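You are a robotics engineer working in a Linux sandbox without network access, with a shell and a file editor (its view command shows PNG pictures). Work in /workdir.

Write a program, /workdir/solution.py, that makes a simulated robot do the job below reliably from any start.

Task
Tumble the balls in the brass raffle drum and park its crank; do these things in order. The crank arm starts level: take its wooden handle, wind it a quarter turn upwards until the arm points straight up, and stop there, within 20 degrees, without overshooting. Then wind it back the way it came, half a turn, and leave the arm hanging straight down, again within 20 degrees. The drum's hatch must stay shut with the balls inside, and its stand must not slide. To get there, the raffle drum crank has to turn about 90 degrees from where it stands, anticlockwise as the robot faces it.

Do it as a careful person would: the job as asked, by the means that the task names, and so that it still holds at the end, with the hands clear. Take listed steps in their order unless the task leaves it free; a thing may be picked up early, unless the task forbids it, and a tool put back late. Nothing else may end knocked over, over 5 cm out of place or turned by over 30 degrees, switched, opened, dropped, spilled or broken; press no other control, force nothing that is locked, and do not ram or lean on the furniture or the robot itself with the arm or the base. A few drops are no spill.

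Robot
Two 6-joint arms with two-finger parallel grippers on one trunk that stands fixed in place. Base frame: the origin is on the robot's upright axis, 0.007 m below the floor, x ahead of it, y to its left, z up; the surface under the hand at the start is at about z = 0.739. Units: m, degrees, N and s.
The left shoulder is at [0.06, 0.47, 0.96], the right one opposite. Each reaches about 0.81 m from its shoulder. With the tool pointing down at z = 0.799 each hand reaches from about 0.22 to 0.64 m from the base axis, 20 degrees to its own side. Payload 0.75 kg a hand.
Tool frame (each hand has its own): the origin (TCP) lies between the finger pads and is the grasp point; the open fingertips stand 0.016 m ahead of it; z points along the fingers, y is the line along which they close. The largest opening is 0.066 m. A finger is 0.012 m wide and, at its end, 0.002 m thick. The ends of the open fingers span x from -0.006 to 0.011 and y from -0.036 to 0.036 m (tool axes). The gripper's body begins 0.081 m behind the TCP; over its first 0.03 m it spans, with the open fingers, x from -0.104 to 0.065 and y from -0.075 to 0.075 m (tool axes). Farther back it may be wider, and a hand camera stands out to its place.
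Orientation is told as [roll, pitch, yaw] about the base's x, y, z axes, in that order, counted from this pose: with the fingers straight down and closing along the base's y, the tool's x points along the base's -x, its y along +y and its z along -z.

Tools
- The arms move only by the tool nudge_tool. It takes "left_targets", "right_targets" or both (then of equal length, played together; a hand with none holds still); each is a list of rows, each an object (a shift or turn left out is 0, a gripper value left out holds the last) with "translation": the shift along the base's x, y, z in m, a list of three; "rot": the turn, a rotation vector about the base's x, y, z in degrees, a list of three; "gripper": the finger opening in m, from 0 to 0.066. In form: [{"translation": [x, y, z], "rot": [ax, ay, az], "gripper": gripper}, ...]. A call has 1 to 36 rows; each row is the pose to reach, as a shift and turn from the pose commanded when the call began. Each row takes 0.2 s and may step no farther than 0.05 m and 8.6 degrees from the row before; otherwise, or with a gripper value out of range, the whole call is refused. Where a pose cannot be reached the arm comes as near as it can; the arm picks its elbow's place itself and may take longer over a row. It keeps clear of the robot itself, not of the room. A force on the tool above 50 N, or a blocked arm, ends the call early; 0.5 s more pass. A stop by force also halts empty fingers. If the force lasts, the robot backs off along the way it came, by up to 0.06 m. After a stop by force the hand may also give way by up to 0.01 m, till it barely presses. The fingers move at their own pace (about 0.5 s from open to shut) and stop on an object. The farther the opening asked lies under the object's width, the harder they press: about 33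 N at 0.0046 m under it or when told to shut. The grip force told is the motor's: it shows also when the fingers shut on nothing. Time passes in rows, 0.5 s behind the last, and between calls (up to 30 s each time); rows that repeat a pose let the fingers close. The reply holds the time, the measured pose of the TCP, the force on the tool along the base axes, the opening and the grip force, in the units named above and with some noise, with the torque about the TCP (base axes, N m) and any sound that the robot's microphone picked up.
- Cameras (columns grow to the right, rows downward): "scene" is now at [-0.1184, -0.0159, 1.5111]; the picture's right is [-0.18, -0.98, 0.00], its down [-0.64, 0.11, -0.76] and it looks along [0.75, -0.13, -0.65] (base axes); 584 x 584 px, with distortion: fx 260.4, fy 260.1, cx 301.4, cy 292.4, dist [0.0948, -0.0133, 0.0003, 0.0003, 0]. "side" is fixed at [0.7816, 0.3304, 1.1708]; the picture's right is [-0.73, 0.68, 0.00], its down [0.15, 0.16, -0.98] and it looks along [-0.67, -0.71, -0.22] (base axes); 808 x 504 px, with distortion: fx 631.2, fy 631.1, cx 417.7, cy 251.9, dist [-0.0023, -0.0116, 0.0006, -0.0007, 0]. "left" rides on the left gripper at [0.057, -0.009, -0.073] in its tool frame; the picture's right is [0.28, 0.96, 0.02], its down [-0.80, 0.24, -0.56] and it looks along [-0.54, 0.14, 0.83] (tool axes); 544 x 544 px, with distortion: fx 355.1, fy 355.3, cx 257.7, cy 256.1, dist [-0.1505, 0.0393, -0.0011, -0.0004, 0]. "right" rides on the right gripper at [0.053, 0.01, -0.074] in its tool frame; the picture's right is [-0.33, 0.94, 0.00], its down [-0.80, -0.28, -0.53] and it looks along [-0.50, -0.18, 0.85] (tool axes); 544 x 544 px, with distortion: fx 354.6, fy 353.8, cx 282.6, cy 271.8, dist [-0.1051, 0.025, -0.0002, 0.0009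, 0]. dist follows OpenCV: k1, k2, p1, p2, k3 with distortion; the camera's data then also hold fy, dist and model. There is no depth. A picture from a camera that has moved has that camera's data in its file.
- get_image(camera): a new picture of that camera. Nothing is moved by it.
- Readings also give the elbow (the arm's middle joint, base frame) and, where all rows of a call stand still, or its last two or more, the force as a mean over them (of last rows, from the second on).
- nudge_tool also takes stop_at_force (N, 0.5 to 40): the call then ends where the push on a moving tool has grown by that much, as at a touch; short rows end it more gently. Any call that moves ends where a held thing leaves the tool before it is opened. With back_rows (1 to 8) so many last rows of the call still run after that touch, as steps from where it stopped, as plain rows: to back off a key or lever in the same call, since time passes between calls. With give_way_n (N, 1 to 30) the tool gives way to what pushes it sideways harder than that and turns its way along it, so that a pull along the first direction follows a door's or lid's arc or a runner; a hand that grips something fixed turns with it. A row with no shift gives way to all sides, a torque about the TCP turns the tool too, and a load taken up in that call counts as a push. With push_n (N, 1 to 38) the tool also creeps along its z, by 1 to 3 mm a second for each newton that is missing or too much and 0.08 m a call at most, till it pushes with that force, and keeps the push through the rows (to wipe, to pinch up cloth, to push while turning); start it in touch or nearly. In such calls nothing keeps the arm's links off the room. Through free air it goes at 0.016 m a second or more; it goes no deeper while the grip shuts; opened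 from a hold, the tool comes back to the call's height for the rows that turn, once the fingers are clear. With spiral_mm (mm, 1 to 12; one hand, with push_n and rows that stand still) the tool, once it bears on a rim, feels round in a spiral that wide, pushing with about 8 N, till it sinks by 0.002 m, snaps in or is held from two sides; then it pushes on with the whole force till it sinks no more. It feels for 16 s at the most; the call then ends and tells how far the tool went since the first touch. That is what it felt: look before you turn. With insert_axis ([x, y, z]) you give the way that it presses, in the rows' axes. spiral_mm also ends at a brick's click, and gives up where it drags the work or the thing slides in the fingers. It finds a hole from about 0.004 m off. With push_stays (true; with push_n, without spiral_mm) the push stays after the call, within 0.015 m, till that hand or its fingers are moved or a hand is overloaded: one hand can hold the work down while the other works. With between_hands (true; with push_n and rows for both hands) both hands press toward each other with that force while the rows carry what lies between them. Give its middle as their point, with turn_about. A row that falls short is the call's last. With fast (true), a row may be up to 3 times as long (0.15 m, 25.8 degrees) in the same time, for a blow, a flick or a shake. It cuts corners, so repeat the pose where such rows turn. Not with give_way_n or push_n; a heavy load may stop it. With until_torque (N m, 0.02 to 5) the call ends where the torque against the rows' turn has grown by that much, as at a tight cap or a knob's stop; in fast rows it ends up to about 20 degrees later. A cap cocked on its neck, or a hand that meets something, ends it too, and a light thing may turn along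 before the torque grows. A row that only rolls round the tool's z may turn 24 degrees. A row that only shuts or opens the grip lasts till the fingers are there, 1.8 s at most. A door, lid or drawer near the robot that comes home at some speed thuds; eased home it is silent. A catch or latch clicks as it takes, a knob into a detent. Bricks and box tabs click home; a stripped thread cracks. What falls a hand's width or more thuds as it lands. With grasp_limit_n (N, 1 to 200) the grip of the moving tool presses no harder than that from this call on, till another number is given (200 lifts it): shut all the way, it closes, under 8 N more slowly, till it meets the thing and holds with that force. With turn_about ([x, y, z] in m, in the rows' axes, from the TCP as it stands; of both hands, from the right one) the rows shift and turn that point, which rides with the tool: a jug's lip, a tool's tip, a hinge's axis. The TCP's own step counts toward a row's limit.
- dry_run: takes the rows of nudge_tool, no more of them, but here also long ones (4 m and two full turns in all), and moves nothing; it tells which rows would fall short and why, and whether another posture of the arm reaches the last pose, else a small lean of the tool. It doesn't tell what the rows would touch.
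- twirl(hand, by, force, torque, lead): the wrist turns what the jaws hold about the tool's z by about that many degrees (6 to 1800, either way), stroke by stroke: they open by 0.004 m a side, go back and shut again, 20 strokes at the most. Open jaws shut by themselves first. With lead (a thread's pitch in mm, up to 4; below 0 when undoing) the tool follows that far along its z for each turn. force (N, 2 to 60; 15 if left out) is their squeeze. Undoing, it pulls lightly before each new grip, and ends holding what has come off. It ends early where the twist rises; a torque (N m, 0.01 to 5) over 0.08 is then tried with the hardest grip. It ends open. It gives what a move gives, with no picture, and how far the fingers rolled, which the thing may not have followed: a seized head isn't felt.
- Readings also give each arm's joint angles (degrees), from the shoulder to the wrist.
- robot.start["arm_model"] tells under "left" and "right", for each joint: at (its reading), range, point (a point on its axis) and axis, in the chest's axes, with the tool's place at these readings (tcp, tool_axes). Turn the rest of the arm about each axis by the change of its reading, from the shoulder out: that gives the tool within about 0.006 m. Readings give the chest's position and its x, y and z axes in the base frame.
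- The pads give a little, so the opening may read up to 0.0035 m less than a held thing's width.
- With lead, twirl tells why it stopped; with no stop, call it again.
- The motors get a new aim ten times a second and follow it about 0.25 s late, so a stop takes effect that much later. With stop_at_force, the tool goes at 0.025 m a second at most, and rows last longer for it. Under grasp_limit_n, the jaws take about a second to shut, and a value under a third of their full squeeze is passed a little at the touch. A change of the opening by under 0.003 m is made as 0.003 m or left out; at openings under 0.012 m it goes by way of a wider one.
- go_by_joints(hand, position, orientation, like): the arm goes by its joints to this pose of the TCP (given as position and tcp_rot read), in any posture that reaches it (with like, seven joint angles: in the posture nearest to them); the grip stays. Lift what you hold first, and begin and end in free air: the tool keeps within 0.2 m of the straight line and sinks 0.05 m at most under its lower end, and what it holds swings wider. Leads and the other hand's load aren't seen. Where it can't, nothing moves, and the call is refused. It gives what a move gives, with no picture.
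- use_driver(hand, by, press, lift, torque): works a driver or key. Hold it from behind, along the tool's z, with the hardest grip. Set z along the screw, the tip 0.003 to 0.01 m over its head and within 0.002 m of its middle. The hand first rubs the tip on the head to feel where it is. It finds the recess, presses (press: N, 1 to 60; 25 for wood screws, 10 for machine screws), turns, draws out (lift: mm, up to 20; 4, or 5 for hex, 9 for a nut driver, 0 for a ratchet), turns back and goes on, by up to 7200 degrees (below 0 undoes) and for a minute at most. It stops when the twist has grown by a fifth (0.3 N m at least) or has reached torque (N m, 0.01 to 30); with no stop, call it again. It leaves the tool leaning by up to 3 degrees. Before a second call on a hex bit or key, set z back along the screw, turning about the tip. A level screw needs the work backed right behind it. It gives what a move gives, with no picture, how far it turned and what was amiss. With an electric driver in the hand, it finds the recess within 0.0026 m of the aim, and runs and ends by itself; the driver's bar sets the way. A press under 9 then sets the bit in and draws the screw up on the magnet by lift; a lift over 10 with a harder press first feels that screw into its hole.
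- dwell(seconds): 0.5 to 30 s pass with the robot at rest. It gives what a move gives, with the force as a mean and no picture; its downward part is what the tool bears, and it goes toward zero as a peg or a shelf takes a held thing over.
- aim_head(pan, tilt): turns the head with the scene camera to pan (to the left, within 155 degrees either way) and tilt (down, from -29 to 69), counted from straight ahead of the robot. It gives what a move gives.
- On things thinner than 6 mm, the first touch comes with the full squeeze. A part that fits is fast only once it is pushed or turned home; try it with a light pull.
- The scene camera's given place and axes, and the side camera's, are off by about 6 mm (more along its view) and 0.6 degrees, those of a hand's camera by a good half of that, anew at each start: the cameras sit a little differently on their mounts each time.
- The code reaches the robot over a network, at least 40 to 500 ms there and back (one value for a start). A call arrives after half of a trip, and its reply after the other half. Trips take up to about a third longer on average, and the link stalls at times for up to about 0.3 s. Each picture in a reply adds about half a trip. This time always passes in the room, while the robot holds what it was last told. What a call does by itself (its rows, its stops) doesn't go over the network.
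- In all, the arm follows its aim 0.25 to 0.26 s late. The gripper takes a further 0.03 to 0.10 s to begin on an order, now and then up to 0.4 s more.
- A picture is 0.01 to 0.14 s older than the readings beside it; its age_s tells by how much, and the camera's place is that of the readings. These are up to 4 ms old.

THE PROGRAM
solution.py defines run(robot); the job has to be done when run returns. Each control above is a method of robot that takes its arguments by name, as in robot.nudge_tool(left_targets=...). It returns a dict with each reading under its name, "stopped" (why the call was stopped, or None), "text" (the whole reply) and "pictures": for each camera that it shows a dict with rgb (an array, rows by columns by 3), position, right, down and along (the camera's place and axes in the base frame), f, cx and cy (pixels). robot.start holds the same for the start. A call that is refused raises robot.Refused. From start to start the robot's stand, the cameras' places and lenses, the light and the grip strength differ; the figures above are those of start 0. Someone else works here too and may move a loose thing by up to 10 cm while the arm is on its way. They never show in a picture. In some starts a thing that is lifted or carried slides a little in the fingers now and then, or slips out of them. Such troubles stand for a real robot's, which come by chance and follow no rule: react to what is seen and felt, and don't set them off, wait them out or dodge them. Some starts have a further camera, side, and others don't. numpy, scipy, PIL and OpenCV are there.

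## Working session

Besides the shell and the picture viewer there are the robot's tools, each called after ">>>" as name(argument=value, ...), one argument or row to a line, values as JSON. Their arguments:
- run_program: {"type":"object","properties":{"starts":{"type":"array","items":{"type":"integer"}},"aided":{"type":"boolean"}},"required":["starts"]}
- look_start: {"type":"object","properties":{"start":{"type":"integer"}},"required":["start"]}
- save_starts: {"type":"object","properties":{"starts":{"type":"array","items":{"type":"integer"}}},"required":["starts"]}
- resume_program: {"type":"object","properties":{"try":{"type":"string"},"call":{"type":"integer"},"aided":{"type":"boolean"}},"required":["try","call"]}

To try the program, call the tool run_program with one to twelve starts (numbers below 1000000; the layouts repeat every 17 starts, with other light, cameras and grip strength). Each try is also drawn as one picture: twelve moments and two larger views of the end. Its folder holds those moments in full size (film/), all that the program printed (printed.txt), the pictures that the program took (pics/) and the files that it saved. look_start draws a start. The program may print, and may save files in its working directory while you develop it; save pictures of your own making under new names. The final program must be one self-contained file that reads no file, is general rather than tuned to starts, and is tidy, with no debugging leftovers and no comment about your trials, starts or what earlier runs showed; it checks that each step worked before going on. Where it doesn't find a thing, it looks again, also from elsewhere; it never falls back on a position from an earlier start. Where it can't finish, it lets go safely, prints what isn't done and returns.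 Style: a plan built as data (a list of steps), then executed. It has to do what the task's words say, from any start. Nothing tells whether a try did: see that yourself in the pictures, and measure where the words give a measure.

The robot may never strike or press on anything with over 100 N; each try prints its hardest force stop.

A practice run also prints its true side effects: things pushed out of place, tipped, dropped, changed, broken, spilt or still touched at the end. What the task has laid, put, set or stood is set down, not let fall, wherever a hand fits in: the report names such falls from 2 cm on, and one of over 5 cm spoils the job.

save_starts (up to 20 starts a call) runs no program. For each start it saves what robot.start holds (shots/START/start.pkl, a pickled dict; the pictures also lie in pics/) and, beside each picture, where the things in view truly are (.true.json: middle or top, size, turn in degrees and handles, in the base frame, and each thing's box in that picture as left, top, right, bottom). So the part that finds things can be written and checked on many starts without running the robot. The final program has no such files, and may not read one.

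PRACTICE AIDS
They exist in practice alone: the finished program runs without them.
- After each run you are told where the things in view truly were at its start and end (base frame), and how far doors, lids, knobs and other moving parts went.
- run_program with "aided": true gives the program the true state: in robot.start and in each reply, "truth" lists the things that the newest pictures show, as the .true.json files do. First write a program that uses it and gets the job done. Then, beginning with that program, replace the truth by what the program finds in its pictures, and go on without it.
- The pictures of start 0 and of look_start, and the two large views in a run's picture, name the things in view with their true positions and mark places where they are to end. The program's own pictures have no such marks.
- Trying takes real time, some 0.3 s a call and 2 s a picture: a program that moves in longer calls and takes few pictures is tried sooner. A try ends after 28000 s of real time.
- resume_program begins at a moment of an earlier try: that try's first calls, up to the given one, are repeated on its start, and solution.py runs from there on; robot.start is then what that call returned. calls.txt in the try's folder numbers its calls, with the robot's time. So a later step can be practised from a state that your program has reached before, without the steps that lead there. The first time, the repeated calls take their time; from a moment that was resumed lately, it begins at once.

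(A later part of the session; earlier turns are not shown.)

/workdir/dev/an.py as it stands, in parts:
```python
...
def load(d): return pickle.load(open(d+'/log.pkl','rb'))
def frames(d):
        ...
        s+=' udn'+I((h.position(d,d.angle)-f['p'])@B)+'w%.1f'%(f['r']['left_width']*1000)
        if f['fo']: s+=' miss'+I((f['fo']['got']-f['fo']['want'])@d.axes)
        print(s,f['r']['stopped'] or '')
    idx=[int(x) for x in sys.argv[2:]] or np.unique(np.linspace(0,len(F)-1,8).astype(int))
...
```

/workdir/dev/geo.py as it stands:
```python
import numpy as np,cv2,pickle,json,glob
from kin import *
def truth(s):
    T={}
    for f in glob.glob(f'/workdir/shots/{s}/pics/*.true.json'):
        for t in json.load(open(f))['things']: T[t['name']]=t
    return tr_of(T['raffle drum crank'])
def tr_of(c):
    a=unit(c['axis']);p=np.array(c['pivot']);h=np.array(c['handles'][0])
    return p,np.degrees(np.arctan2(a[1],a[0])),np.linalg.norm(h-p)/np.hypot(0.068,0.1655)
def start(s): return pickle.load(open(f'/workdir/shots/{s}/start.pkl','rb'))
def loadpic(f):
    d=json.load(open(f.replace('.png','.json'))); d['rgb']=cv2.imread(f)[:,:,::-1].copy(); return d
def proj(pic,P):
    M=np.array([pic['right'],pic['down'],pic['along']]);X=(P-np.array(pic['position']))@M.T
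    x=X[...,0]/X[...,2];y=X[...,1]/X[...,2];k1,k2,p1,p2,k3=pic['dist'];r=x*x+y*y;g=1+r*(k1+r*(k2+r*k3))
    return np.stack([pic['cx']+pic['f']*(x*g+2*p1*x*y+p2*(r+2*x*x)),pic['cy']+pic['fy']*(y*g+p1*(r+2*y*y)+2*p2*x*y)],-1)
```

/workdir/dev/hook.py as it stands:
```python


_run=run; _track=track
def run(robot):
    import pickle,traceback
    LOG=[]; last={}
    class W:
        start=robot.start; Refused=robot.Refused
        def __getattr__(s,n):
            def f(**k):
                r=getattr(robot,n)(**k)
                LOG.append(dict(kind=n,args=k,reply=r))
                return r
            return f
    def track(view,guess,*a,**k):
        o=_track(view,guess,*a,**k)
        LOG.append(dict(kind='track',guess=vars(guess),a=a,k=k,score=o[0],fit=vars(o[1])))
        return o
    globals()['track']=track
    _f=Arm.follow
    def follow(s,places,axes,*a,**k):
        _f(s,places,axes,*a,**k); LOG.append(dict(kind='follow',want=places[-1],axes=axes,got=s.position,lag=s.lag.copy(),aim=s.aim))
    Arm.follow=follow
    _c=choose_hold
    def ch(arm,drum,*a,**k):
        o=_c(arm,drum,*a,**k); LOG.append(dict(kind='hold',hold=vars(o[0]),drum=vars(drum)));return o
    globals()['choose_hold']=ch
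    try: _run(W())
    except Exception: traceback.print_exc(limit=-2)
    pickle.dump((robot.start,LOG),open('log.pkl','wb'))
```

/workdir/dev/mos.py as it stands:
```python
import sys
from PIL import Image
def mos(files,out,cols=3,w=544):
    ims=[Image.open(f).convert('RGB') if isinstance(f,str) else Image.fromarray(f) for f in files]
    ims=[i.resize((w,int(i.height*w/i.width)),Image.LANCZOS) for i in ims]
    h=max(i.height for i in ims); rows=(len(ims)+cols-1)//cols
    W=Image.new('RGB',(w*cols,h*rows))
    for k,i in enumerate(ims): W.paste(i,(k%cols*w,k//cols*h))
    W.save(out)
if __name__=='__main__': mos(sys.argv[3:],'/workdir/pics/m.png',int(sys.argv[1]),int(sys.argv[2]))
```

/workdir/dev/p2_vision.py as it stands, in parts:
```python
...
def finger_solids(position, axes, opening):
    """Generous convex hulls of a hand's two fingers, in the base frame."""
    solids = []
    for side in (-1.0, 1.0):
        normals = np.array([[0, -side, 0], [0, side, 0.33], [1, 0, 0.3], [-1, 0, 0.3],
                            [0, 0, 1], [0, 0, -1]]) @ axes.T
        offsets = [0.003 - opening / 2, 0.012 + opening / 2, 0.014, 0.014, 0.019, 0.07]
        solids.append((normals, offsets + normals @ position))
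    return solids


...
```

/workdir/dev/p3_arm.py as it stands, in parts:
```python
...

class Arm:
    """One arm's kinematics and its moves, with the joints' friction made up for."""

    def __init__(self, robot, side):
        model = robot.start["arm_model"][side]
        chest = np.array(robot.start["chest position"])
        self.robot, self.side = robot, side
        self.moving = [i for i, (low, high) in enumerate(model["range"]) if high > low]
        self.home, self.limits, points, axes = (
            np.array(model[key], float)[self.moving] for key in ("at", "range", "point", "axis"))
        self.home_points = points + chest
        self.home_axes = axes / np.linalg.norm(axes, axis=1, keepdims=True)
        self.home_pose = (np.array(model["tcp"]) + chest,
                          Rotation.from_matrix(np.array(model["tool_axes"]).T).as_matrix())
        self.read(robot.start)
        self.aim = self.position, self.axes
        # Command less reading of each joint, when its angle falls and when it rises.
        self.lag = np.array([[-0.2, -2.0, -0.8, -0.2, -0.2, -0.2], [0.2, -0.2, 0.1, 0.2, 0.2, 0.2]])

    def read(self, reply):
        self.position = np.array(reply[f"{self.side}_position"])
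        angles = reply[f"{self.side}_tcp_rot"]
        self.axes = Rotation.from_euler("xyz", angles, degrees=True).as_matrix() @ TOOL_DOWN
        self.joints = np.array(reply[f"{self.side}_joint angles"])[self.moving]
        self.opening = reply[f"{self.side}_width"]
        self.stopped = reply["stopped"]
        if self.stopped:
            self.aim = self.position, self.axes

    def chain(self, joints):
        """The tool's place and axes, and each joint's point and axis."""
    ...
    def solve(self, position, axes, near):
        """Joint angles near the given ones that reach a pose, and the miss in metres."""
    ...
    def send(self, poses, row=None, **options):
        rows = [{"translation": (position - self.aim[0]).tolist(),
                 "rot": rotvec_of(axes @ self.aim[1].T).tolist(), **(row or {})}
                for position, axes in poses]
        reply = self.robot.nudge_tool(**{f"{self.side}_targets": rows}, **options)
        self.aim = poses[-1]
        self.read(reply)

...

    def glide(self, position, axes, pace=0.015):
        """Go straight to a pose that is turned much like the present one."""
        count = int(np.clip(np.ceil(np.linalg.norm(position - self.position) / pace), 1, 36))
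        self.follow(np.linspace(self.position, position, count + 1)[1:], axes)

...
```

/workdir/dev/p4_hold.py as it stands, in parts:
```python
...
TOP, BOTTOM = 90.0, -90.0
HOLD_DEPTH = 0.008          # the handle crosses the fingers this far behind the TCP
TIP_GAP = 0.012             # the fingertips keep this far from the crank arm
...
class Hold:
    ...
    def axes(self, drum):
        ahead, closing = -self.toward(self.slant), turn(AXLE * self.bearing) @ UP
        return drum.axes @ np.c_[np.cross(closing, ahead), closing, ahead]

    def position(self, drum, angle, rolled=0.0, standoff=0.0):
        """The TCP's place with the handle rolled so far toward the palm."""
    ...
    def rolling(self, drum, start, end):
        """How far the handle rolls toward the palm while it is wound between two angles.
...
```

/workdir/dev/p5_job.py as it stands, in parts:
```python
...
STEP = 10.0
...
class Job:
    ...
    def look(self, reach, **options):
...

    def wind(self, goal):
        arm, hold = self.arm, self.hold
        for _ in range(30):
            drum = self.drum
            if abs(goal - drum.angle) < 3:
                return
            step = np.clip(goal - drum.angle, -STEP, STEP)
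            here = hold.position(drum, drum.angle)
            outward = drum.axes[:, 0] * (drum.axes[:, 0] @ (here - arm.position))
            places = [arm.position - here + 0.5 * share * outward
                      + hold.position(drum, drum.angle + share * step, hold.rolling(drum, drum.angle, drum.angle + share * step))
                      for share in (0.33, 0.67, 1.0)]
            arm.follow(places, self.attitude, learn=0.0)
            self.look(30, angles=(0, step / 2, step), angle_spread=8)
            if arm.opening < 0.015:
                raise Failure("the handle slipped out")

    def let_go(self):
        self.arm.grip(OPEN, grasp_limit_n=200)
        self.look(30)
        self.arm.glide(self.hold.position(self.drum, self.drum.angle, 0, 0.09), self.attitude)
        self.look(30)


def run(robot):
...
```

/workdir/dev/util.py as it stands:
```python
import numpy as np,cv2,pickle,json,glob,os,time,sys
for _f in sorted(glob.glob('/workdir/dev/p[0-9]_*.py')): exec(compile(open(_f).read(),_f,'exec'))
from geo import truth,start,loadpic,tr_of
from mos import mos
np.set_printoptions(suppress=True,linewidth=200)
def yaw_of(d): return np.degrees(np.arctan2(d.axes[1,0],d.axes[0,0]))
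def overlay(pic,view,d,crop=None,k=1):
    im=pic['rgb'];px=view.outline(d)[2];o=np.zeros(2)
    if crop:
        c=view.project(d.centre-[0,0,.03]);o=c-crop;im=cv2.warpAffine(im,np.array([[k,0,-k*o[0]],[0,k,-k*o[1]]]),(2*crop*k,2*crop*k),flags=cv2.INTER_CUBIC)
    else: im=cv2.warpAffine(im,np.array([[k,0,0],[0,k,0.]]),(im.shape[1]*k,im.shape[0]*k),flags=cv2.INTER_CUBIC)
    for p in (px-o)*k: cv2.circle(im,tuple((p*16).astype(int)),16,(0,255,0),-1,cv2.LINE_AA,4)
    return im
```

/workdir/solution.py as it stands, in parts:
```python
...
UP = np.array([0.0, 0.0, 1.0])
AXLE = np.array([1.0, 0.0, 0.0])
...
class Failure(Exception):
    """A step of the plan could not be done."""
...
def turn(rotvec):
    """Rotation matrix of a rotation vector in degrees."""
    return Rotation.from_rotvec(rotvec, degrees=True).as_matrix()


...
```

```bash
cd /workdir/dev; python3 an.py ../runs/006_start4 0 2 4 6 10 16 22 40 | head -42
```

```text
Hold(bearing=25, slant=40, way_in=16.0)
 0 t 13 sc0.68 a -1.0 T -0.2 slide[0 0]     0.0 rot[2 2 4]       udn[-118  -52    7]w66.0 
 1 t 15 sc0.74 a -0.4 T -0.2 slide[0 0]     0.0 rot[3 1 4]       udn[-76 -18  -2]  w66.0 miss[0 0 0]         
 2 t 17 sc0.67 a -0.7 T -0.2 slide[0 0]     0.0 rot[2 1 3]       udn[-37  -8   2]  w66.0 miss[ 0  0 -2]      
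 3 t 18 sc0.65 a -0.9 T -0.2 slide[0 0]     0.0 rot[2 1 3]       udn[-1  5  1]     w66.0 miss[ 1 -2 -2]      
 4 t 20 sc0.67 a -0.7 T -0.2 slide[0 0]     0.0 rot[2 1 4]       udn[1 3 0]        w66.0 miss[-2  0  0]      
 5 t 24 sc0.64 a -0.9 T  0.0 slide[0 0]     0.0 rot[2 2 3]       udn[0 3 3]        w20.0 
 6 t 26 sc0.63 a  1.6 T  2.3 slide[0 0]     0.0 rot[2 2 3]       udn[0 3 3]        w20.0 miss[  0   0 -10]   
 7 t 28 sc0.64 a  3.2 T  4.0 slide[0 0]     0.0 rot[2 2 3]       udn[0 3 3]        w20.0 miss[  0   1 -10]   
 8 t 29 sc0.63 a  5.3 T  6.2 slide[0 0]     0.0 rot[2 2 3]       udn[0 3 3]        w20.0 miss[  0   1 -10]   
 9 t 31 sc0.64 a  6.6 T  7.3 slide[0 0]     0.0 rot[2 2 3]       udn[0 2 4]        w20.0 miss[ -1   2 -11]   
10 t 33 sc0.64 a  8.6 T  9.4 slide[0 0]     0.0 rot[2 2 3]       udn[0 3 3]        w20.0 miss[ -1   1 -10]   
11 t 35 sc0.64 a 10.9 T 11.0 slide[0 0]     0.0 rot[2 2 3]       udn[1 3 3]        w20.0 miss[ -1   2 -10]   
12 t 36 sc0.67 a 10.9 T 11.7 slide[0 0]     0.0 rot[2 2 3]       udn[1 3 3]        w20.0 miss[ -1   3 -11]   
13 t 38 sc0.64 a 12.9 T 13.2 slide[0 0]     0.0 rot[2 2 3]       udn[1 3 4]        w20.0 miss[ -1   3 -10]   
14 t 40 sc0.65 a 16.0 T 15.9 slide[0 0]     0.0 rot[2 2 3]       udn[1 4 4]        w20.0 miss[-1  2 -9]      
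15 t 41 sc0.65 a 17.6 T 17.7 slide[0 0]     0.0 rot[2 2 3]       udn[1 4 4]        w19.8 miss[-1  4 -9]      
16 t 43 sc0.65 a 18.9 T 19.4 slide[0 0]     0.0 rot[2 3 3]       udn[0 4 4]        w19.8 miss[  0   4 -10]   
17 t 45 sc0.65 a 19.8 T 20.4 slide[0 0]     0.0 rot[2 3 3]       udn[1 4 4]        w20.0 miss[ -1   4 -10]   
18 t 47 sc0.64 a 20.4 T 21.0 slide[0 0]     0.0 rot[2 3 3]       udn[0 3 4]        w20.0 miss[ -1   5 -11]   
19 t 48 sc0.66 a 20.7 T 23.5 slide[0 0]     0.0 rot[3 4 3]       udn[0 4 2]        w20.0 miss[-1  4 -9]      
20 t 50 sc0.64 a 24.4 T 26.7 slide[0 0]     0.0 rot[3 3 3]       udn[1 5 2]        w19.8 miss[-1  3 -8]      
21 t 52 sc0.64 a 28.2 T 28.8 slide[0 0]     0.0 rot[2 3 3]       udn[4 6 1]        w19.8 miss[-1  4 -9]      
22 t 54 sc0.71 a 32.2 T 32.8 slide[0 0]     0.0 rot[2 3 3]       udn[5 6 1]        w19.8 miss[-3  4 -6]      
23 t 56 sc0.72 a 35.7 T 36.2 slide[0 0]     0.0 rot[2 3 3]       udn[3 7 2]        w19.5 miss[-2  5 -7]      
24 t 57 sc0.72 a 38.5 T 38.9 slide[0 0]     0.0 rot[2 3 3]       udn[3 7 1]        w19.5 miss[-2  6 -7]      
25 t 59 sc0.76 a 42.1 T 42.6 slide[0 0]     0.0 rot[2 3 3]       udn[3 8 1]        w19.2 miss[-2  5 -6]      
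26 t 62 sc0.74 a 45.7 T 46.2 slide[0 0]     0.0 rot[2 3 3]       udn[ 3 10  1]     w18.7 miss[-1  4 -6]      
27 t 63 sc0.73 a 50.1 T 50.4 slide[0 0]     0.0 rot[2 3 3]       udn[ 4 11  2]     w18.7 miss[-2  5 -5]      
28 t 65 sc0.73 a 57.0 T 55.2 slide[0 0]     0.0 rot[3 1 3]       udn[ 2 12  2]     w18.5 miss[-1  4 -4]      
29 t 67 sc0.70 a 61.7 T 58.7 slide[0 0]     0.0 rot[4 1 3]       udn[ 2 17  3]     w17.3 miss[-1  3 -5]      stopped in row 3 (left hand): the held thing left the tool; the commanded pose is now the measured one
30 t 69 sc0.74 a 66.8 T 64.8 slide[0 0]     0.0 rot[3 1 3]       udn[ 1 18  2]     w17.3 miss[-1  4 -1]      
31 t 71 sc0.74 a 73.4 T 72.2 slide[0 0]     0.0 rot[3 1 3]       udn[ 0 17  1]     w17.3 miss[0 4 0]         
32 t 73 sc0.78 a 81.1 T 80.5 slide[0 0]     0.0 rot[3 2 2]       udn[ 2 17  2]     w17.3 miss[-1  3  0]      
33 t 74 sc0.76 a 88.0 T 86.9 slide[0 0]     0.0 rot[3 1 2]       udn[ 3 17  2]     w17.5 miss[-1  4  1]      
34 t 76 sc0.76 a 80.9 T 80.6 slide[0 0]     0.0 rot[3 2 2]       udn[ 1 16  1]     w17.7 miss[ 1 -5  0]      
35 t 78 sc0.74 a 75.0 T 73.0 slide[0 0]     0.0 rot[4 1 3]       udn[-1 15  1]     w17.7 miss[ 1 -5  0]      
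36 t 80 sc0.74 a 69.7 T 68.3 slide[0 0]     0.0 rot[3 1 4]       udn[-3 13  1]     w18.2 miss[ 1 -6  1]      
37 t 81 sc0.71 a 65.9 T 63.3 slide[0 0]     0.0 rot[4 1 3]       udn[-2 12  2]     w18.5 miss[ 2 -6  2]      
38 t 83 sc0.71 a 62.9 T 60.3 slide[0 0]     0.0 rot[4 2 3]       udn[ 0 11  3]     w18.5 miss[ 1 -9  4]      
39 t 85 sc0.70 a 57.2 T 55.6 slide[0 0]     0.0 rot[4 1 3]       udn[-1 10  2]     w18.7 miss[ 1 -6  3]      
40 t 87 sc0.71 a 54.6 T 52.4 slide[0 0]     0.0 rot[4 1 3]       udn[-3  9  2]     w19.0 miss[ 1 -7  5]      
```

View /workdir/pics/m.png

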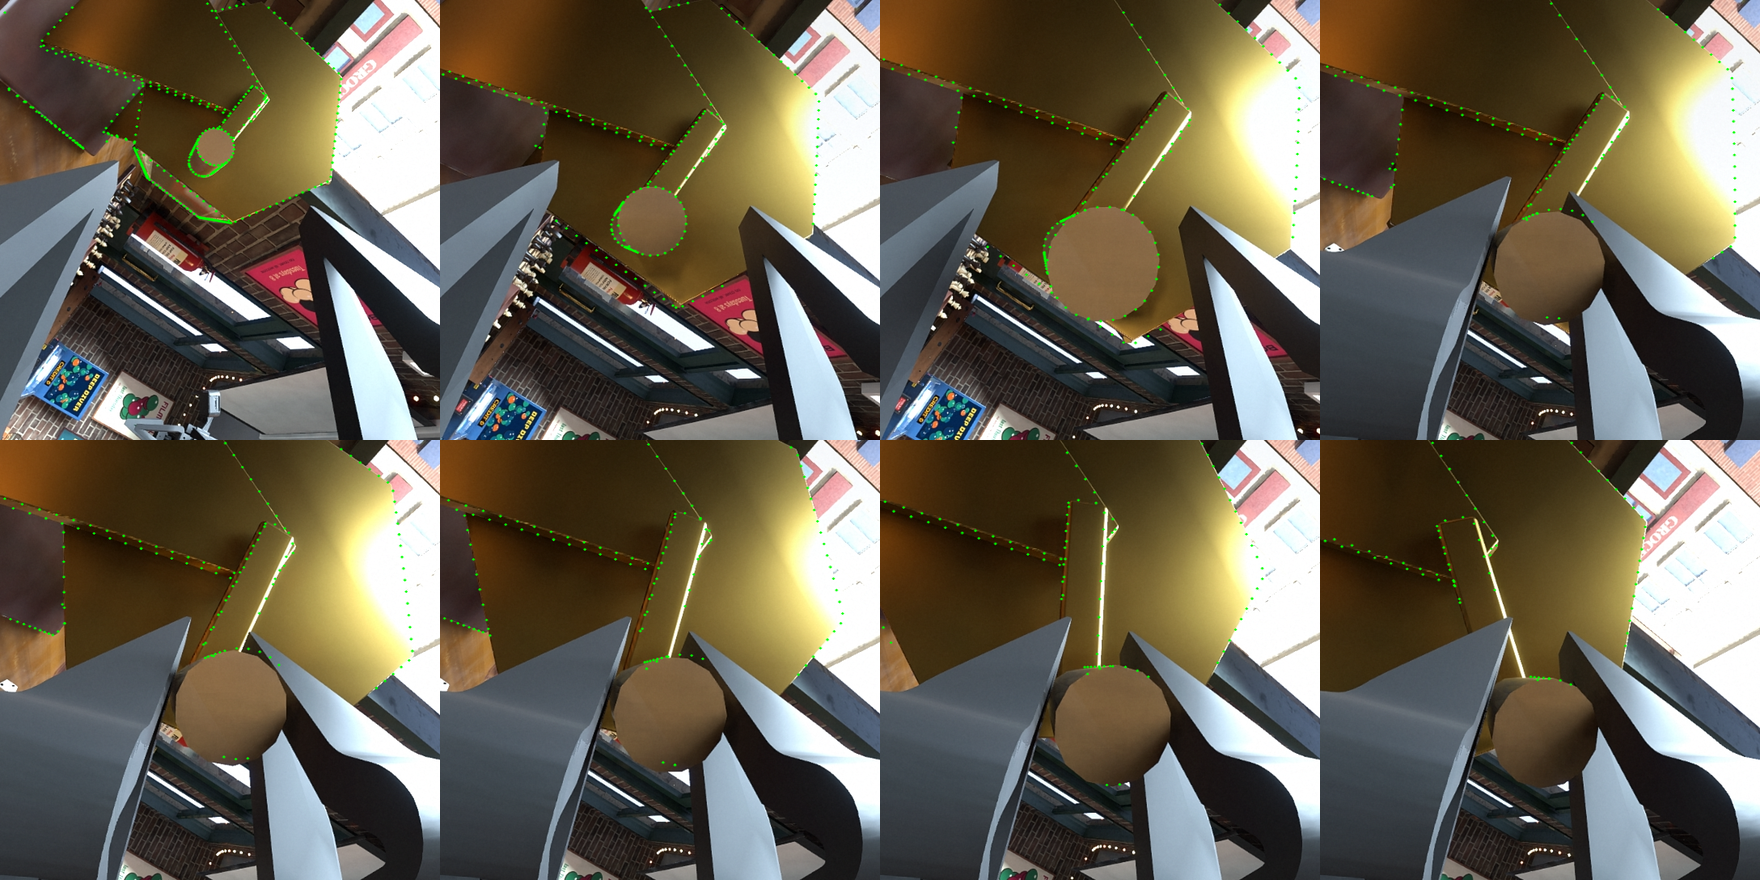

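```bash
cd /workdir/dev; python3 an.py ../runs/006_start4 | tail -25 | awk 'NR%2==0'; cat > kp.py <<'E'
from util import *
class Rb: pass
for s in (4,11):
    am,cp,log=pickle.load(open(f'../runs/004_start{s}/log.pkl','rb'))
    r=Rb();r.start=start(s);arm=Arm(r,'left');X=[];Y=[]
    for tag,p,R,r in log:
        q=np.array(r['left_joint angles'])[arm.moving];qc,e=arm.solve(p,R,q);at,_,P,A=arm.chain(q)
        X.append(qc-q);Y.append(np.cross(A,at-P)@r['left_ft_force']+A@r['left_torque'])
    X=np.array(X);Y=np.array(Y)
    for j in range(6):
        c=np.polyfit(Y[:,j],X[:,j],1);print(s,j,'kp %.0f Nm/rad'%(-57.3/c[0]),'lag at zero %.2f'%c[1],'corr %.2f'%np.corrcoef(X[:,j],Y[:,j])[0,1],np.percentile(Y[:,j],[10,90]).round(2),np.percentile(X[:,j],[10,90]).round(2))
from an import *
st,L=load('../runs/006_start4');r=Rb();r.start=st;arm=Arm(r,'left')
for i,f in enumerate(frames('../runs/006_start4')):
    if f['fo'] and (i<6 or i%4==0):
        r=f['r'];q=np.array(r['left_joint angles'])[arm.moving];qc,e=arm.solve(*f['fo']['aim'],q);at,_,P,A=arm.chain(q)
        print(i,round(f['fit']['angle']),(qc-q).round(1),(np.cross(A,at-P)@r['left_ft_force']+A@r['left_torque']).round(1),r['left_gripper_force'])
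print(f['fo']['lag'].round(2))
E
python3 kp.py
```

```text
42 t 91 sc0.78 a 47.6 T 47.9 slide[0 0]     0.0 rot[2 3 3]       udn[-3  9  1]     w19.2 miss[ 2 -7  5]      
44 t 94 sc0.76 a 43.2 T 43.6 slide[0 0]     0.0 rot[2 3 3]       udn[-4  7  1]     w19.5 miss[ 2 -7  7]      
46 t 98 sc0.72 a 41.1 T 41.3 slide[0 0]     0.0 rot[2 3 3]       udn[-4  7  1]     w19.5 miss[ 2 -6  8]      
48 t101 sc0.73 a 39.9 T 40.4 slide[0 0]     0.0 rot[2 3 3]       udn[-4  6  1]     w19.5 miss[ 2 -7 10]      
50 t105 sc0.74 a 37.4 T 38.3 slide[0 0]     0.0 rot[2 3 3]       udn[-3  6  1]     w19.5 miss[ 2 -6 10]      
52 t108 sc0.73 a 36.9 T 37.2 slide[0 0]     0.0 rot[2 3 3]       udn[-4  6  1]     w19.8 miss[ 2 -6 10]      
54 t112 sc0.71 a 35.5 T 36.2 slide[0 0]     0.0 rot[2 3 3]       udn[-3  6  1]     w19.8 miss[ 2 -6 10]      
56 t115 sc0.70 a 33.3 T 33.9 slide[0 0]     0.0 rot[2 3 3]       udn[-3  5  1]     w19.8 miss[ 3 -4  9]      
58 t119 sc0.70 a 32.1 T 32.8 slide[0 0]     0.0 rot[2 3 3]       udn[-3  5  1]     w19.8 miss[ 3 -5 10]      
60 t122 sc0.68 a 29.7 T 30.3 slide[0 0]     0.0 rot[2 3 3]       udn[-4  5  2]     w19.8 miss[ 2 -4 10]      
62 t126 sc0.61 a 28.1 T 28.5 slide[0 0]     0.0 rot[2 2 4]       udn[-7  4  1]     w20.0 miss[ 2 -5 11]      
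64 t130 sc0.69 a 27.0 T 27.2 slide[0 0]     0.0 rot[2 2 3]       udn[0 0 1]        w66.0 
4 0 kp 530 Nm/rad lag at zero -0.05 corr -0.58 [-0.87  1.59] [-0.26  0.11]
4 1 kp 186 Nm/rad lag at zero -1.01 corr -0.98 [-2.68  4.01] [-2.23 -0.19]
4 2 kp 386 Nm/rad lag at zero -0.26 corr -0.92 [-2.57  3.14] [-0.7  0.2]
4 3 kp -310 Nm/rad lag at zero -0.43 corr 0.62 [-0.66  0.87] [-0.66 -0.23]
4 4 kp -368 Nm/rad lag at zero -0.07 corr 0.65 [-1.29  0.52] [-0.34  0.13]
4 5 kp -44 Nm/rad lag at zero 0.20 corr 0.32 [-0.06  0.08] [-0.05  0.59]
11 0 kp 6387 Nm/rad lag at zero -0.12 corr -0.43 [-3.64  4.3 ] [-0.21 -0.04]
11 1 kp 116 Nm/rad lag at zero -0.81 corr -0.75 [-1.78  2.17] [-2.74 -0.09]
11 2 kp 380 Nm/rad lag at zero -0.47 corr -0.97 [-3.58  4.58] [-1.23  0.11]
11 3 kp -342 Nm/rad lag at zero 0.50 corr 0.75 [-1.1   0.73] [0.21 0.65]
11 4 kp -1211 Nm/rad lag at zero 0.20 corr 0.75 [-3.93  4.12] [0.01 0.5 ]
11 5 kp -14 Nm/rad lag at zero 0.03 corr 0.83 [-0.07  0.05] [-0.33  0.28]
1 0 [-0.3 -0.1 -0.9 -0.5 -0.3 -0.1] [-1.1 -0.9  2.7  1.2  1.6  0.1] 0.0
2 -1 [-0.3 -0.2 -0.8 -0.1 -0.2 -0.2] [-1.3 -1.5  2.4  0.9  1.9 -0. ] 0.1
3 -1 [-0.  -0.1 -1.1  0.1 -0.  -0.3] [-1.8 -1.5  2.6  0.9  2.2 -0. ] 0.0
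4 -1 [ 0.2 -0.2 -0.8 -0.1  0.3 -0.2] [-1.2 -1.7  0.3  0.2  0.9  0. ] 0.2
8 5 [-0.2 -2.7 -1.  -0.4  0.1 -0. ] [ 1.1  5.2  2.3  0.9 -1.3  0.1] 5.3
12 11 [-0.5 -3.  -1.  -0.  -0.1 -0.5] [ 0.6  6.3  4.6  1.5 -0.6 -0. ] 5.2
16 19 [-0.5 -2.7 -1.  -0.3 -0.1 -0.3] [ 1.1  5.7  3.4  1.1 -0.8 -0. ] 4.9
20 24 [-0.3 -2.6 -1.1 -0.   0.2 -0.8] [ 2.6  5.1  2.4  0.7 -1.4 -0. ] 4.8
24 39 [-0.6 -2.6 -0.8 -0.2  0.1 -0.2] [ 2.2  5.   2.3  0.7 -1.2 -0. ] 2.8
28 57 [-0.5 -2.4 -0.5  0.1  0.1 -0.7] [ 3.5  3.2 -0.7 -0.1 -2.   0.1] 2.4
32 81 [-0.4 -1.9 -0.6 -0.6 -0.   0.3] [ 0.7  6.6  5.5  1.3 -0.2 -0.1] 3.7
36 70 [ 0.7  0.2 -0.1  0.   0.1 -0.2] [-2.3 -0.9 -1.7 -0.4  0.1  0. ] 4.6
40 55 [ 0.9  0.4  0.1 -0.2  0.3  0.3] [-2.6 -0.8 -0.7 -0.2  0.4  0. ] 5.2
44 43 [ 0.8  0.7 -0.1  0.2  0.3  0.1] [-2.3 -2.4 -2.4 -0.6  0.4  0.1] 3.9
48 40 [ 0.9  0.8 -0.2 -0.1 -0.   0.1] [-2.2 -2.4 -0.7 -0.1  0.9  0.1] 3.7
52 37 [ 0.7  0.8 -0.1 -0.2 -0.1  0.5] [-1.9 -2.  -1.8 -0.5  0.3  0. ] 4.3
56 33 [ 0.5  0.8 -1.  -0.1 -0.2  0.1] [-3.1 -0.9  3.1  1.1  1.9  0. ] 5.0
60 30 [ 0.5  0.9  0.  -0.5 -0.1  0.9] [-2.8 -2.2 -0.6 -0.1  1.1 -0. ] 4.9
[[-0.14 -1.4  -0.86 -0.11 -0.1  -0.28]
 [ 0.23 -0.12  0.51  0.02  0.18  0.43]]
```

```bash
cd /workdir/dev; python3 - <<'E'
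s=open('p3_arm.py').read()
i=s.index('    def follow(');j=s.index('    def glide')
s=s[:i]+'''    def follow(self, places, axes, pushes=None):
        """Pass through places, one a row, pushing with the given forces.

        In free air, each joint's lag is learnt from where the arm comes to rest.
        """
        before = joints = self.joints
        lag = self.solve(*self.aim, joints)[0] - joints - self.strain
        rising, poses = np.zeros(6, int), []
        for place, push in zip(places, np.zeros((len(places), 3)) if pushes is None else pushes):
            last, joints = joints, self.solve(place, axes, joints)[0]
            rising = (joints > last).astype(int)
            share = np.minimum(1.0, np.abs(joints - last) / 0.15)
            lag = lag + share * (self.lag[rising, range(6)] - lag)
            at, _, points, spins = self.chain(joints)
            self.strain = np.degrees(np.cross(spins, at - points) @ push / JOINT_STIFFNESS)
            poses.append(self.chain(joints + lag + self.strain)[:2])
        self.send(poses)
        if pushes is None and not self.stopped:
            settled = np.abs(lag - self.lag[rising, range(6)]) < 0.05
            moved = (self.joints - before) * (2 * rising - 1) > 0.25
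            miss = np.clip(joints - self.joints, -1, 1)
            self.lag[rising, range(6)] += 0.7 * (moved & settled) * miss

'''+s[j:]
s=s.replace("class Arm:","JOINT_STIFFNESS = np.array([180.0, 160.0, 300.0, 120.0, 150.0, 100.0])   # N m per radian\n\n\nclass Arm:")
s=s.replace("        self.read(robot.start)\n        self.aim = self.position, self.axes\n","        self.read(robot.start)\n        self.aim, self.strain = (self.position, self.axes), np.zeros(6)\n")
s=s.replace("        if self.stopped:\n            self.aim = self.position, self.axes\n","        if self.stopped:\n            self.aim, self.strain = (self.position, self.axes), np.zeros(6)\n")
open('p3_arm.py','w').write(s)
s=open('p2_vision.py').read()
s=s.replace("[[0, -side, 0],","[[0, -side, -0.06],").replace("[0.003 - opening / 2,","[-opening / 2,")
open('p2_vision.py','w').write(s)
s=open('p4_hold.py').read()
s=s.replace("HOLD_DEPTH = 0.008","HOLD_DEPTH = 0.005")
open('p4_hold.py','w').write(s)
s=open('p5_job.py').read()
i=s.index('    def wind(');j=s.index('    def let_go')
s=s[:i]+'''    def wind(self, goal):
        arm, hold = self.arm, self.hold
        way, push = np.sign(goal - self.drum.angle), 2.0
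        for _ in range(40):
            drum = self.drum
            if way * (goal - drum.angle) < 5:
                return
            step = way * min(abs(goal - drum.angle) - 2, STEP)
            here = hold.position(drum, drum.angle)
            outward = drum.axes[:, 0] * (drum.axes[:, 0] @ (here - arm.position))
            shares = np.array([0.33, 0.67, 1.0])
            angles = drum.angle + shares * step
            places = [arm.position - here + 0.3 * share * outward
                      + hold.position(drum, angle, hold.rolling(drum, drum.angle, angle))
                      for share, angle in zip(shares, angles)]
            pushes = [way * push * drum.axes @ turn(AXLE * angle) @ UP for angle in angles]
            arm.follow(places, self.attitude, pushes)
            self.look(30, angles=(0, step / 2, step, 1.5 * step), angle_spread=8)
            behind = way * (drum.angle + step - self.drum.angle)
            push = np.clip(push + np.clip(0.25 * behind, -1.5, 1.5), 0, 9)
            if arm.opening < 0.012:
                raise Failure("the handle slipped out")

'''+s[j:]
open('p5_job.py','w').write(s)
s=open('hook.py').read()
s=s.replace("aim=s.aim)","aim=s.aim,push=np.linalg.norm(a[0][-1]) if a else 0)")
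open('hook.py','w').write(s)
s=open('an.py').read()
s=s.replace("@d.axes)\n        print","@d.axes)+'F%.1f g%.0f'%(f['fo'].get('push',0),f['r']['left_gripper_force'])\n        print").replace("f['r']['stopped'] or ''","(f['r']['stopped'] or '')[29:60]")
open('an.py','w').write(s)
E
cat p?_*.py hook.py > ../solution.py
```

```text
(no output)
```

>>> run_program(
  starts=[4,2,11,13],
  aided=true,
)

```text
start 4: the program ran to its end; ended at 85 s after 75 calls; force stops 0; side effects: none; picture: runs/007_start4/film.png
truly, at the start (base frame, m): raffle drum crank middle [0.565, -0.106, 0.991], turned to 89.8 degrees (shut 0.0, open 360.0); raffle ball middle [0.537, -0.042, 0.91], turned 125.0 degrees; raffle ball middle [0.566, -0.084, 0.91], turned 125.0 degrees; raffle ball middle [0.593, -0.065, 0.929], turned 125.0 degrees; raffle ball middle [0.595, -0.126, 0.91], turned 125.0 degrees; die middle [0.418, -0.287, 0.82], turned -114.0 degrees; raffle ball middle [0.622, -0.108, 0.929], turned 125.0 degrees; raffle drum hatch middle [0.659, -0.051, 0.99], turned to 0.0 degrees (shut 0.0, open 115.0); raffle ball middle [0.624, -0.169, 0.91], turned 125.0 degrees; raffle ball middle [0.651, -0.15, 0.929], turned 125.0 degrees
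truly, at the end (base frame, m): raffle drum crank middle [0.576, -0.098, 0.979], turned to -4.5 degrees (shut 0.0, open 360.0); raffle ball middle [0.545, -0.07, 0.92], turned 144.0 degrees; raffle ball middle [0.539, -0.108, 0.918], turned 121.0 degrees; raffle ball middle [0.561, -0.139, 0.918], turned 23.0 degrees; raffle drum middle [0.58, -0.105, 0.906], turned 125.0 degrees; raffle drum hatch middle [0.575, -0.109, 1.087], turned to -0.0 degrees (shut 0.0, open 115.0); raffle ball middle [0.583, -0.171, 0.918], turned 34.0 degrees; raffle ball middle [0.621, -0.171, 0.92], turned -178.0 degrees; raffle ball middle [0.607, -0.207, 0.918], turned 143.0 degrees; die middle [0.425, -0.48, 0.82], turned 150.0 degrees; die middle [0.418, -0.367, 0.82], turned 167.0 degrees; die middle [0.458, -0.412, 0.82], turned 167.0 degrees; die middle [0.418, -0.287, 0.82], turned -114.0 degrees; dice cup middle [0.516, -0.557, 0.859], turned 112.0 degrees; die middle [0.506, -0.383, 0.82], turned 154.0 degrees
truly, parts that move: raffle drum crank turns from 0 (shut) to 360 (open) degrees: 89.8 at the start, -4.5 to 173.6 on the way, -4.5 at the end; raffle drum hatch turns from 0 (shut) to 115 (open) degrees: 0 at the start, 0 to 0.1 on the way, -0 at the end

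start 2: the program ran to its end; ended at 88 s after 77 calls; force stops 0; side effects: none; picture: runs/007_start2/film.png
truly, at the start (base frame, m): raffle drum crank middle [0.461, -0.154, 0.869], turned to 89.8 degrees (shut 0.0, open 360.0); raffle ball middle [0.46, -0.093, 0.801], turned 100.0 degrees; raffle ball middle [0.491, -0.088, 0.818], turned 100.0 degrees; raffle ball middle [0.469, -0.137, 0.8], turned 100.0 degrees; raffle ball middle [0.5, -0.131, 0.818], turned 100.0 degrees; raffle drum hatch middle [0.555, -0.145, 0.868], turned to 0.0 degrees (shut 0.0, open 115.0); raffle ball middle [0.477, -0.181, 0.8], turned 100.0 degrees; raffle ball middle [0.507, -0.175, 0.818], turned 100.0 degrees; raffle ball middle [0.484, -0.224, 0.8], turned 100.0 degrees; raffle ball middle [0.515, -0.219, 0.818], turned 100.0 degrees; raffle drum middle [0.473, -0.159, 0.795], turned 100.0 degrees; die middle [0.329, -0.278, 0.72], turned -109.0 degrees; die middle [0.334, -0.365, 0.72], turned 180.0 degrees; die middle [0.386, -0.383, 0.72], turned 96.0 degrees; die middle [0.315, -0.415, 0.72], turned 93.0 degrees
truly, at the end (base frame, m): raffle drum crank middle [0.478, -0.15, 0.859], turned to -28.8 degrees (shut 0.0, open 360.0); raffle ball middle [0.472, -0.071, 0.807], turned 124.0 degrees; raffle ball middle [0.465, -0.106, 0.8], turned 114.0 degrees; raffle ball middle [0.47, -0.141, 0.8], turned 133.0 degrees; raffle ball middle [0.502, -0.142, 0.817], turned 166.0 degrees; raffle drum hatch middle [0.436, -0.163, 0.942], turned to -0.0 degrees (shut 0.0, open 115.0); raffle ball middle [0.476, -0.177, 0.8], turned -173.0 degrees; raffle drum middle [0.474, -0.157, 0.795], turned 99.0 degrees; raffle ball middle [0.507, -0.178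, 0.817], turned -142.0 degrees; raffle ball middle [0.481, -0.212, 0.8], turned 133.0 degrees; raffle ball middle [0.504, -0.238, 0.81], turned -5.0 degrees; die middle [0.329, -0.278, 0.72], turned -109.0 degrees; dice cup middle [0.333, -0.545, 0.754], turned 39.0 degrees
truly, parts that move: raffle drum crank turns from 0 (shut) to 360 (open) degrees: 89.8 at the start, -28.8 to 179.2 on the way, -28.8 at the end; raffle drum hatch turns from 0 (shut) to 115 (open) degrees: 0 at the start, 0 to 0.2 on the way, -0 at the end

start 11: the program ran to its end; ended at 77 s after 85 calls; force stops 0; side effects: none; picture: runs/007_start11/film.png
truly, at the start (base frame, m): raffle drum crank middle [0.656, -0.029, 0.983], turned to 89.8 degrees (shut 0.0, open 360.0); dice cup middle [0.505, -0.508, 0.849], turned 37.0 degrees; die middle [0.543, -0.416, 0.812], turned 45.0 degrees; die middle [0.491, -0.309, 0.812], turned -172.0 degrees; die middle [0.482, -0.259, 0.812], turned -161.0 degrees; black rook middle [0.562, -0.638, 0.846], turned 176.0 degrees
truly, at the end (base frame, m): raffle drum crank middle [0.662, -0.026, 0.97], turned to 4.4 degrees (shut 0.0, open 360.0); raffle ball middle [0.668, 0.061, 0.914], turned 156.0 degrees; raffle ball middle [0.708, 0.06, 0.911], turned 117.0 degrees; raffle ball middle [0.703, 0.02, 0.911], turned -172.0 degrees; raffle ball middle [0.698, -0.021, 0.911], turned 11.0 degrees; raffle drum middle [0.662, -0.034, 0.898], turned 83.0 degrees; raffle ball middle [0.673, -0.052, 0.913], turned 136.0 degrees; raffle drum hatch middle [0.671, -0.035, 1.078], turned to -0.0 degrees (shut 0.0, open 115.0); raffle ball middle [0.69, -0.088, 0.911], turned -130.0 degrees; raffle ball middle [0.655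, -0.108, 0.914], turned -24.0 degrees; raffle ball middle [0.684, -0.135, 0.911], turned 40.0 degrees; dice cup middle [0.505, -0.508, 0.849], turned 37.0 degrees; die middle [0.491, -0.309, 0.812], turned -172.0 degrees; die middle [0.543, -0.416, 0.812], turned 45.0 degrees
truly, parts that move: raffle drum crank turns from 0 (shut) to 360 (open) degrees: 89.8 at the start, 4.4 to 178 on the way, 4.4 at the end; raffle drum hatch turns from 0 (shut) to 115 (open) degrees: 0 at the start, 0 to 0.2 on the way, -0 at the end

start 13: the program ran to its end; ended at 92 s after 73 calls; force stops 0; side effects: none; picture: runs/007_start13/film.png
truly, at the start (base frame, m): raffle drum crank middle [0.656, 0.419, 0.978], turned to 89.7 degrees (shut 0.0, open 360.0)
truly, at the end (base frame, m): raffle drum crank middle [0.668, 0.417, 0.966], turned to 2.3 degrees (shut 0.0, open 360.0); raffle ball middle [0.718, 0.499, 0.91], turned 55.0 degrees; raffle ball middle [0.711, 0.455, 0.91], turned -15.0 degrees; raffle ball middle [0.675, 0.432, 0.911], turned 173.0 degrees; raffle drum middle [0.668, 0.41, 0.894], turned 81.0 degrees; raffle ball middle [0.702, 0.4, 0.91], turned -153.0 degrees; raffle ball middle [0.664, 0.383, 0.911], turned 39.0 degrees; raffle drum hatch middle [0.673, 0.409, 1.072], turned to -0.0 degrees (shut 0.0, open 115.0); raffle ball middle [0.695, 0.354, 0.91], turned 124.0 degrees; raffle ball middle [0.656, 0.338, 0.911], turned -116.0 degrees; raffle ball middle [0.688, 0.31, 0.91], turned 149.0 degrees
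truly, parts that move: raffle drum crank turns from 0 (shut) to 360 (open) degrees: 89.7 at the start, 2.3 to 175.3 on the way, 2.3 at the end; raffle drum hatch turns from 0 (shut) to 115 (open) degrees: 0 at the start, 0 to 0.2 on the way, -0 at the end
```

```bash
cd /workdir/dev; python3 an.py ../runs/007_start11 | sed 's/  */ /g'; python3 an.py ../runs/007_start2 0 4 15 24 29 31 33 -1 | sed 's/  */ /g' | tail -16
```

```text
Hold(bearing=5, slant=50, way_in=20.0)
 0 t 11 sc0.67 a -0.5 T -0.2 slide[0 0] 0.0 rot[1 0 2] udn[-121 -39 -10]w66.1 
 1 t 13 sc0.66 a -0.2 T -0.2 slide[0 0] 0.0 rot[1 0 2] udn[-73 -28 1] w66.1 miss[-1 2 -2] F0.0 g0 
 2 t 14 sc0.65 a 0.0 T -0.2 slide[0 0] 0.0 rot[1 0 4] udn[-42 -11 1] w66.1 miss[ 0 -2 -1] F0.0 g0 
 3 t 16 sc0.65 a -0.5 T -0.2 slide[0 0] 0.0 rot[2 0 2] udn[ 8 -1 -2] w66.1 miss[0 1 1] F0.0 g0 
 4 t 17 sc0.67 a -0.3 T -0.2 slide[0 0] 0.0 rot[2 0 2] udn[-1 3 1] w66.1 miss[ 1 -1 0] F0.0 g0 
 5 t 21 sc0.68 a -1.2 T -1.4 slide[0 0] 0.0 rot[1 0 2] udn[0 2 0] w20.9 
 6 t 22 sc0.66 a 2.8 T 2.8 slide[0 0] 0.0 rot[1 0 2] udn[0 3 0] w20.6 miss[ 0 0 -8] F2.0 g2 
 7 t 24 sc0.65 a 9.2 T 9.3 slide[0 0] 0.0 rot[1 0 2] udn[0 5 0] w20.3 miss[ 0 -1 -4] F3.5 g3 
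 8 t 26 sc0.71 a 18.7 T 18.2 slide[0 0] 0.0 rot[ 1 -1 2] udn[-1 6 0] w20.0 miss[ 0 0 -1] F4.4 g2 
 9 t 27 sc0.56 a 28.9 T 28.6 slide[0 0] 0.0 rot[ 1 -1 3] udn[-2 6 -2] w20.0 miss[ 0 -1 1] F4.5 g1 
10 t 29 sc0.67 a 41.8 T 40.2 slide[0 0] 0.0 rot[ 1 -1 2] udn[0 5 0] w20.0 miss[1 0 2] F4.5 g2 
11 t 30 sc0.68 a 52.5 T 51.1 slide[0 0] 0.0 rot[ 1 -1 2] udn[0 5 0] w20.3 miss[1 0 1] F3.8 g4 
12 t 32 sc0.71 a 62.3 T 60.5 slide[0 0] 0.0 rot[ 1 -2 2] udn[ 0 5 -1] w20.0 miss[1 0 0] F3.6 g2 
13 t 33 sc0.57 a 71.6 T 69.7 slide[0 0] 0.0 rot[ 1 -2 2] udn[1 8 0] w19.7 miss[1 0 0] F3.6 g0 
14 t 35 sc0.66 a 80.4 T 78.0 slide[0 0] 0.0 rot[ 1 -3 2] udn[-1 12 1] w19.1 miss[1 0 0] F3.8 g4 the held thing left the tool; 
15 t 37 sc0.62 a 90.5 T 88.0 slide[0 0] 0.0 rot[ 1 -3 1] udn[ 0 10 0] w19.4 miss[0 0 2] F4.1 g4 
16 t 38 sc0.59 a 78.6 T 76.6 slide[0 0] 0.0 rot[ 1 -2 2] udn[ 0 11 0] w19.1 miss[ 0 -1 -2] F2.0 g4 
17 t 39 sc0.65 a 68.1 T 66.0 slide[0 0] 0.0 rot[ 1 -2 2] udn[ 0 11 0] w19.4 miss[ 0 -1 -1] F1.5 g4 
18 t 41 sc0.64 a 57.2 T 55.6 slide[0 0] 0.0 rot[ 1 -1 2] udn[ 0 10 0] w19.1 miss[ 0 -1 -1] F1.4 g4 
19 t 42 sc0.62 a 48.1 T 46.8 slide[0 0] 0.0 rot[ 1 -1 2] udn[0 9 0] w19.7 miss[ 0 -1 0] F1.2 g6 
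20 t 44 sc0.57 a 39.0 T 38.4 slide[-1 1] 0.6 rot[ 1 -1 3] udn[-3 7 -2] w19.7 miss[0 0 1] F1.4 g4 
21 t 46 sc0.65 a 30.5 T 30.3 slide[-1 1] 0.6 rot[1 0 3] udn[-4 5 -1] w20.0 miss[1 0 2] F1.6 g4 
22 t 47 sc0.64 a 22.8 T 22.2 slide[-2 2] 0.6 rot[ 1 -1 3] udn[-4 3 0] w20.3 miss[1 0 2] F2.0 g4 
23 t 49 sc0.66 a 17.7 T 17.2 slide[-2 2] 1.1 rot[ 1 -1 1] udn[0 4 0] w20.6 miss[1 0 6] F2.6 g4 
24 t 51 sc0.68 a 10.9 T 11.1 slide[-3 3] 1.1 rot[1 0 2] udn[0 2 0] w20.9 miss[0 2 5] F3.8 g5 
25 t 52 sc0.66 a 6.9 T 7.0 slide[-4 3] 1.1 rot[1 0 2] udn[-1 2 -1] w21.2 miss[1 2 7] F4.6 g5 
26 t 54 sc0.65 a 2.0 T 2.0 slide[-5 4] 1.7 rot[2 0 2] udn[0 1 0] w21.2 miss[1 3 6] F6.1 g6 
27 t 56 sc0.68 a -3.0 T -3.0 slide[-5 4] 1.7 rot[2 0 2] udn[-1 2 0] w21.2 miss[1 0 6] F7.4 g3 
28 t 57 sc0.64 a-11.2 T-11.1 slide[-5 4] 1.7 rot[2 0 2] udn[-1 1 -1] w21.5 miss[1 1 2] F8.6 g5 
29 t 59 sc0.68 a-17.6 T-17.5 slide[-5 4] 1.7 rot[2 0 2] udn[-2 1 -1] w21.5 miss[1 1 4] F9.0 g3 
30 t 60 sc0.71 a-23.4 T-23.5 slide[-5 4] 1.7 rot[1 0 2] udn[-2 1 0] w21.5 miss[1 2 5] F9.0 g4 
31 t 62 sc0.68 a-29.9 T-30.5 slide[-5 4] 1.7 rot[ 1 -1 2] udn[-3 1 0] w21.2 miss[1 1 3] F9.0 g3 
32 t 63 sc0.66 a-35.7 T-36.5 slide[-5 4] 1.7 rot[ 1 -1 2] udn[-3 2 0] w21.2 miss[2 3 4] F9.0 g3 
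33 t 65 sc0.68 a-41.6 T-42.5 slide[-5 4] 1.7 rot[ 1 -1 2] udn[-3 2 0] w21.2 miss[1 3 4] F9.0 g3 
34 t 66 sc0.67 a-47.9 T-48.6 slide[-5 4] 1.7 rot[ 1 -1 2] udn[-3 3 0] w20.6 miss[2 2 3] F9.0 g1 
35 t 68 sc0.63 a-52.7 T-53.3 slide[-5 4] 1.7 rot[ 1 -1 2] udn[-7 8 0] w19.7 miss[5 2 4] F9.0 g3 the held thing left the tool; 
36 t 69 sc0.63 a-62.5 T-63.1 slide[-5 4] 1.7 rot[ 1 -1 2] udn[-7 9 -1] w19.4 miss[ 3 -1 0] F9.0 g2 
37 t 71 sc0.59 a-73.8 T-73.8 slide[-5 4] 1.7 rot[ 1 -1 2] udn[-6 12 0] w19.4 miss[ 3 -2 0] F9.0 g2 
38 t 72 sc0.61 a-86.0 T-85.5 slide[-5 4] 1.7 rot[1 0 1] udn[-7 14 -1] w19.7 miss[ 3 -3 0] F8.7 g3 
39 t 74 sc0.64 a-86.0 T-85.6 slide[-5 4] 1.7 rot[1 0 1] udn[-12 18 -5] w66.1 
40 t 76 sc0.67 a-86.0 T-85.6 slide[-5 4] 1.7 rot[1 0 2] udn[-89 -24 -7] w66.1 miss[ 0 -2 7] F0.0 g0 
21 t 58 sc0.72 a 23.7 T 24.8 slide[0 1] 0.0 rot[ 1 -2 -3] udn[ 0 2 -4] w18.2 miss[0 0 2] F5.6 g4 
22 t 60 sc0.74 a 15.7 T 16.6 slide[-1 1] 0.0 rot[ 0 -2 -3] udn[ 2 3 -4] w18.2 miss[0 0 3] F5.6 g4 
23 t 62 sc0.74 a 6.5 T 7.4 slide[-1 1] 0.0 rot[ 0 -2 -3] udn[ 0 4 -4] w17.9 miss[0 0 2] F6.1 g4 
24 t 63 sc0.73 a -2.9 T -1.9 slide[-1 1] 0.0 rot[ 1 -2 -3] udn[-1 4 -4] w17.6 miss[1 0 3] F6.3 g3 
25 t 66 sc0.72 a-12.0 T-11.3 slide[-1 1] 0.0 rot[ 0 -2 -3] udn[ 0 7 -5] w16.8 miss[0 0 0] F6.5 g12 
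26 t 67 sc0.74 a-21.2 T-20.0 slide[-1 1] 0.0 rot[ 0 -2 -3] udn[ 0 8 -5] w16.8 miss[0 1 2] F6.7 g3 
27 t 69 sc0.70 a-30.2 T-28.9 slide[-1 1] 0.0 rot[ 0 -2 -3] udn[ 0 9 -5] w16.5 miss[0 1 1] F6.9 g2 
28 t 71 sc0.72 a-39.0 T-37.8 slide[-1 1] 0.0 rot[ 0 -2 -3] udn[ 0 11 -4] w16.5 miss[0 1 1] F7.1 g1 
29 t 73 sc0.73 a-47.3 T-46.6 slide[0 1] 0.0 rot[-1 -2 -3] udn[ 0 13 -5] w16.5 miss[0 1 1] F7.4 g2 
30 t 75 sc0.74 a-56.1 T-56.1 slide[0 1] 0.0 rot[-1 -2 -3] udn[-1 13 -4] w16.5 miss[1 1 2] F7.9 g2 
31 t 77 sc0.69 a-68.5 T-67.3 slide[0 1] -0.6 rot[-1 -2 -2] udn[-2 13 -5] w16.5 miss[ 2 -3 1] F8.2 g2 
32 t 79 sc0.73 a-68.5 T-80.1 slide[1 2] -0.6 rot[-2 -3 -2] udn[ -3 10 -21] w16.8 miss[ 3 -6 4] F7.6 g3 
33 t 80 sc0.72 a-73.9 T-96.6 slide[1 2] -0.6 rot[-2 -3 -2] udn[ -4 6 -31] w17.1 miss[ 3 -6 3] F9.0 g3 
34 t 82 sc0.65 a-85.8 T-118.2 slide[1 2] -0.6 rot[-1 -1 -4] udn[ -7 -3 -36] w17.4 miss[ 4 -11 9] F9.0 g4 
35 t 84 sc0.51 a-87.3 T-118.8 slide[1 2] -0.6 rot[ 0 -1 -4] udn[-12 -6 -45] w66.1 
36 t 87 sc0.44 a-87.0 T-118.8 slide[1 2] -0.6 rot[ 0 -2 -4] udn[-85 -36 1] w66.1 miss[-2 -3 11] F0.0 g0 
```

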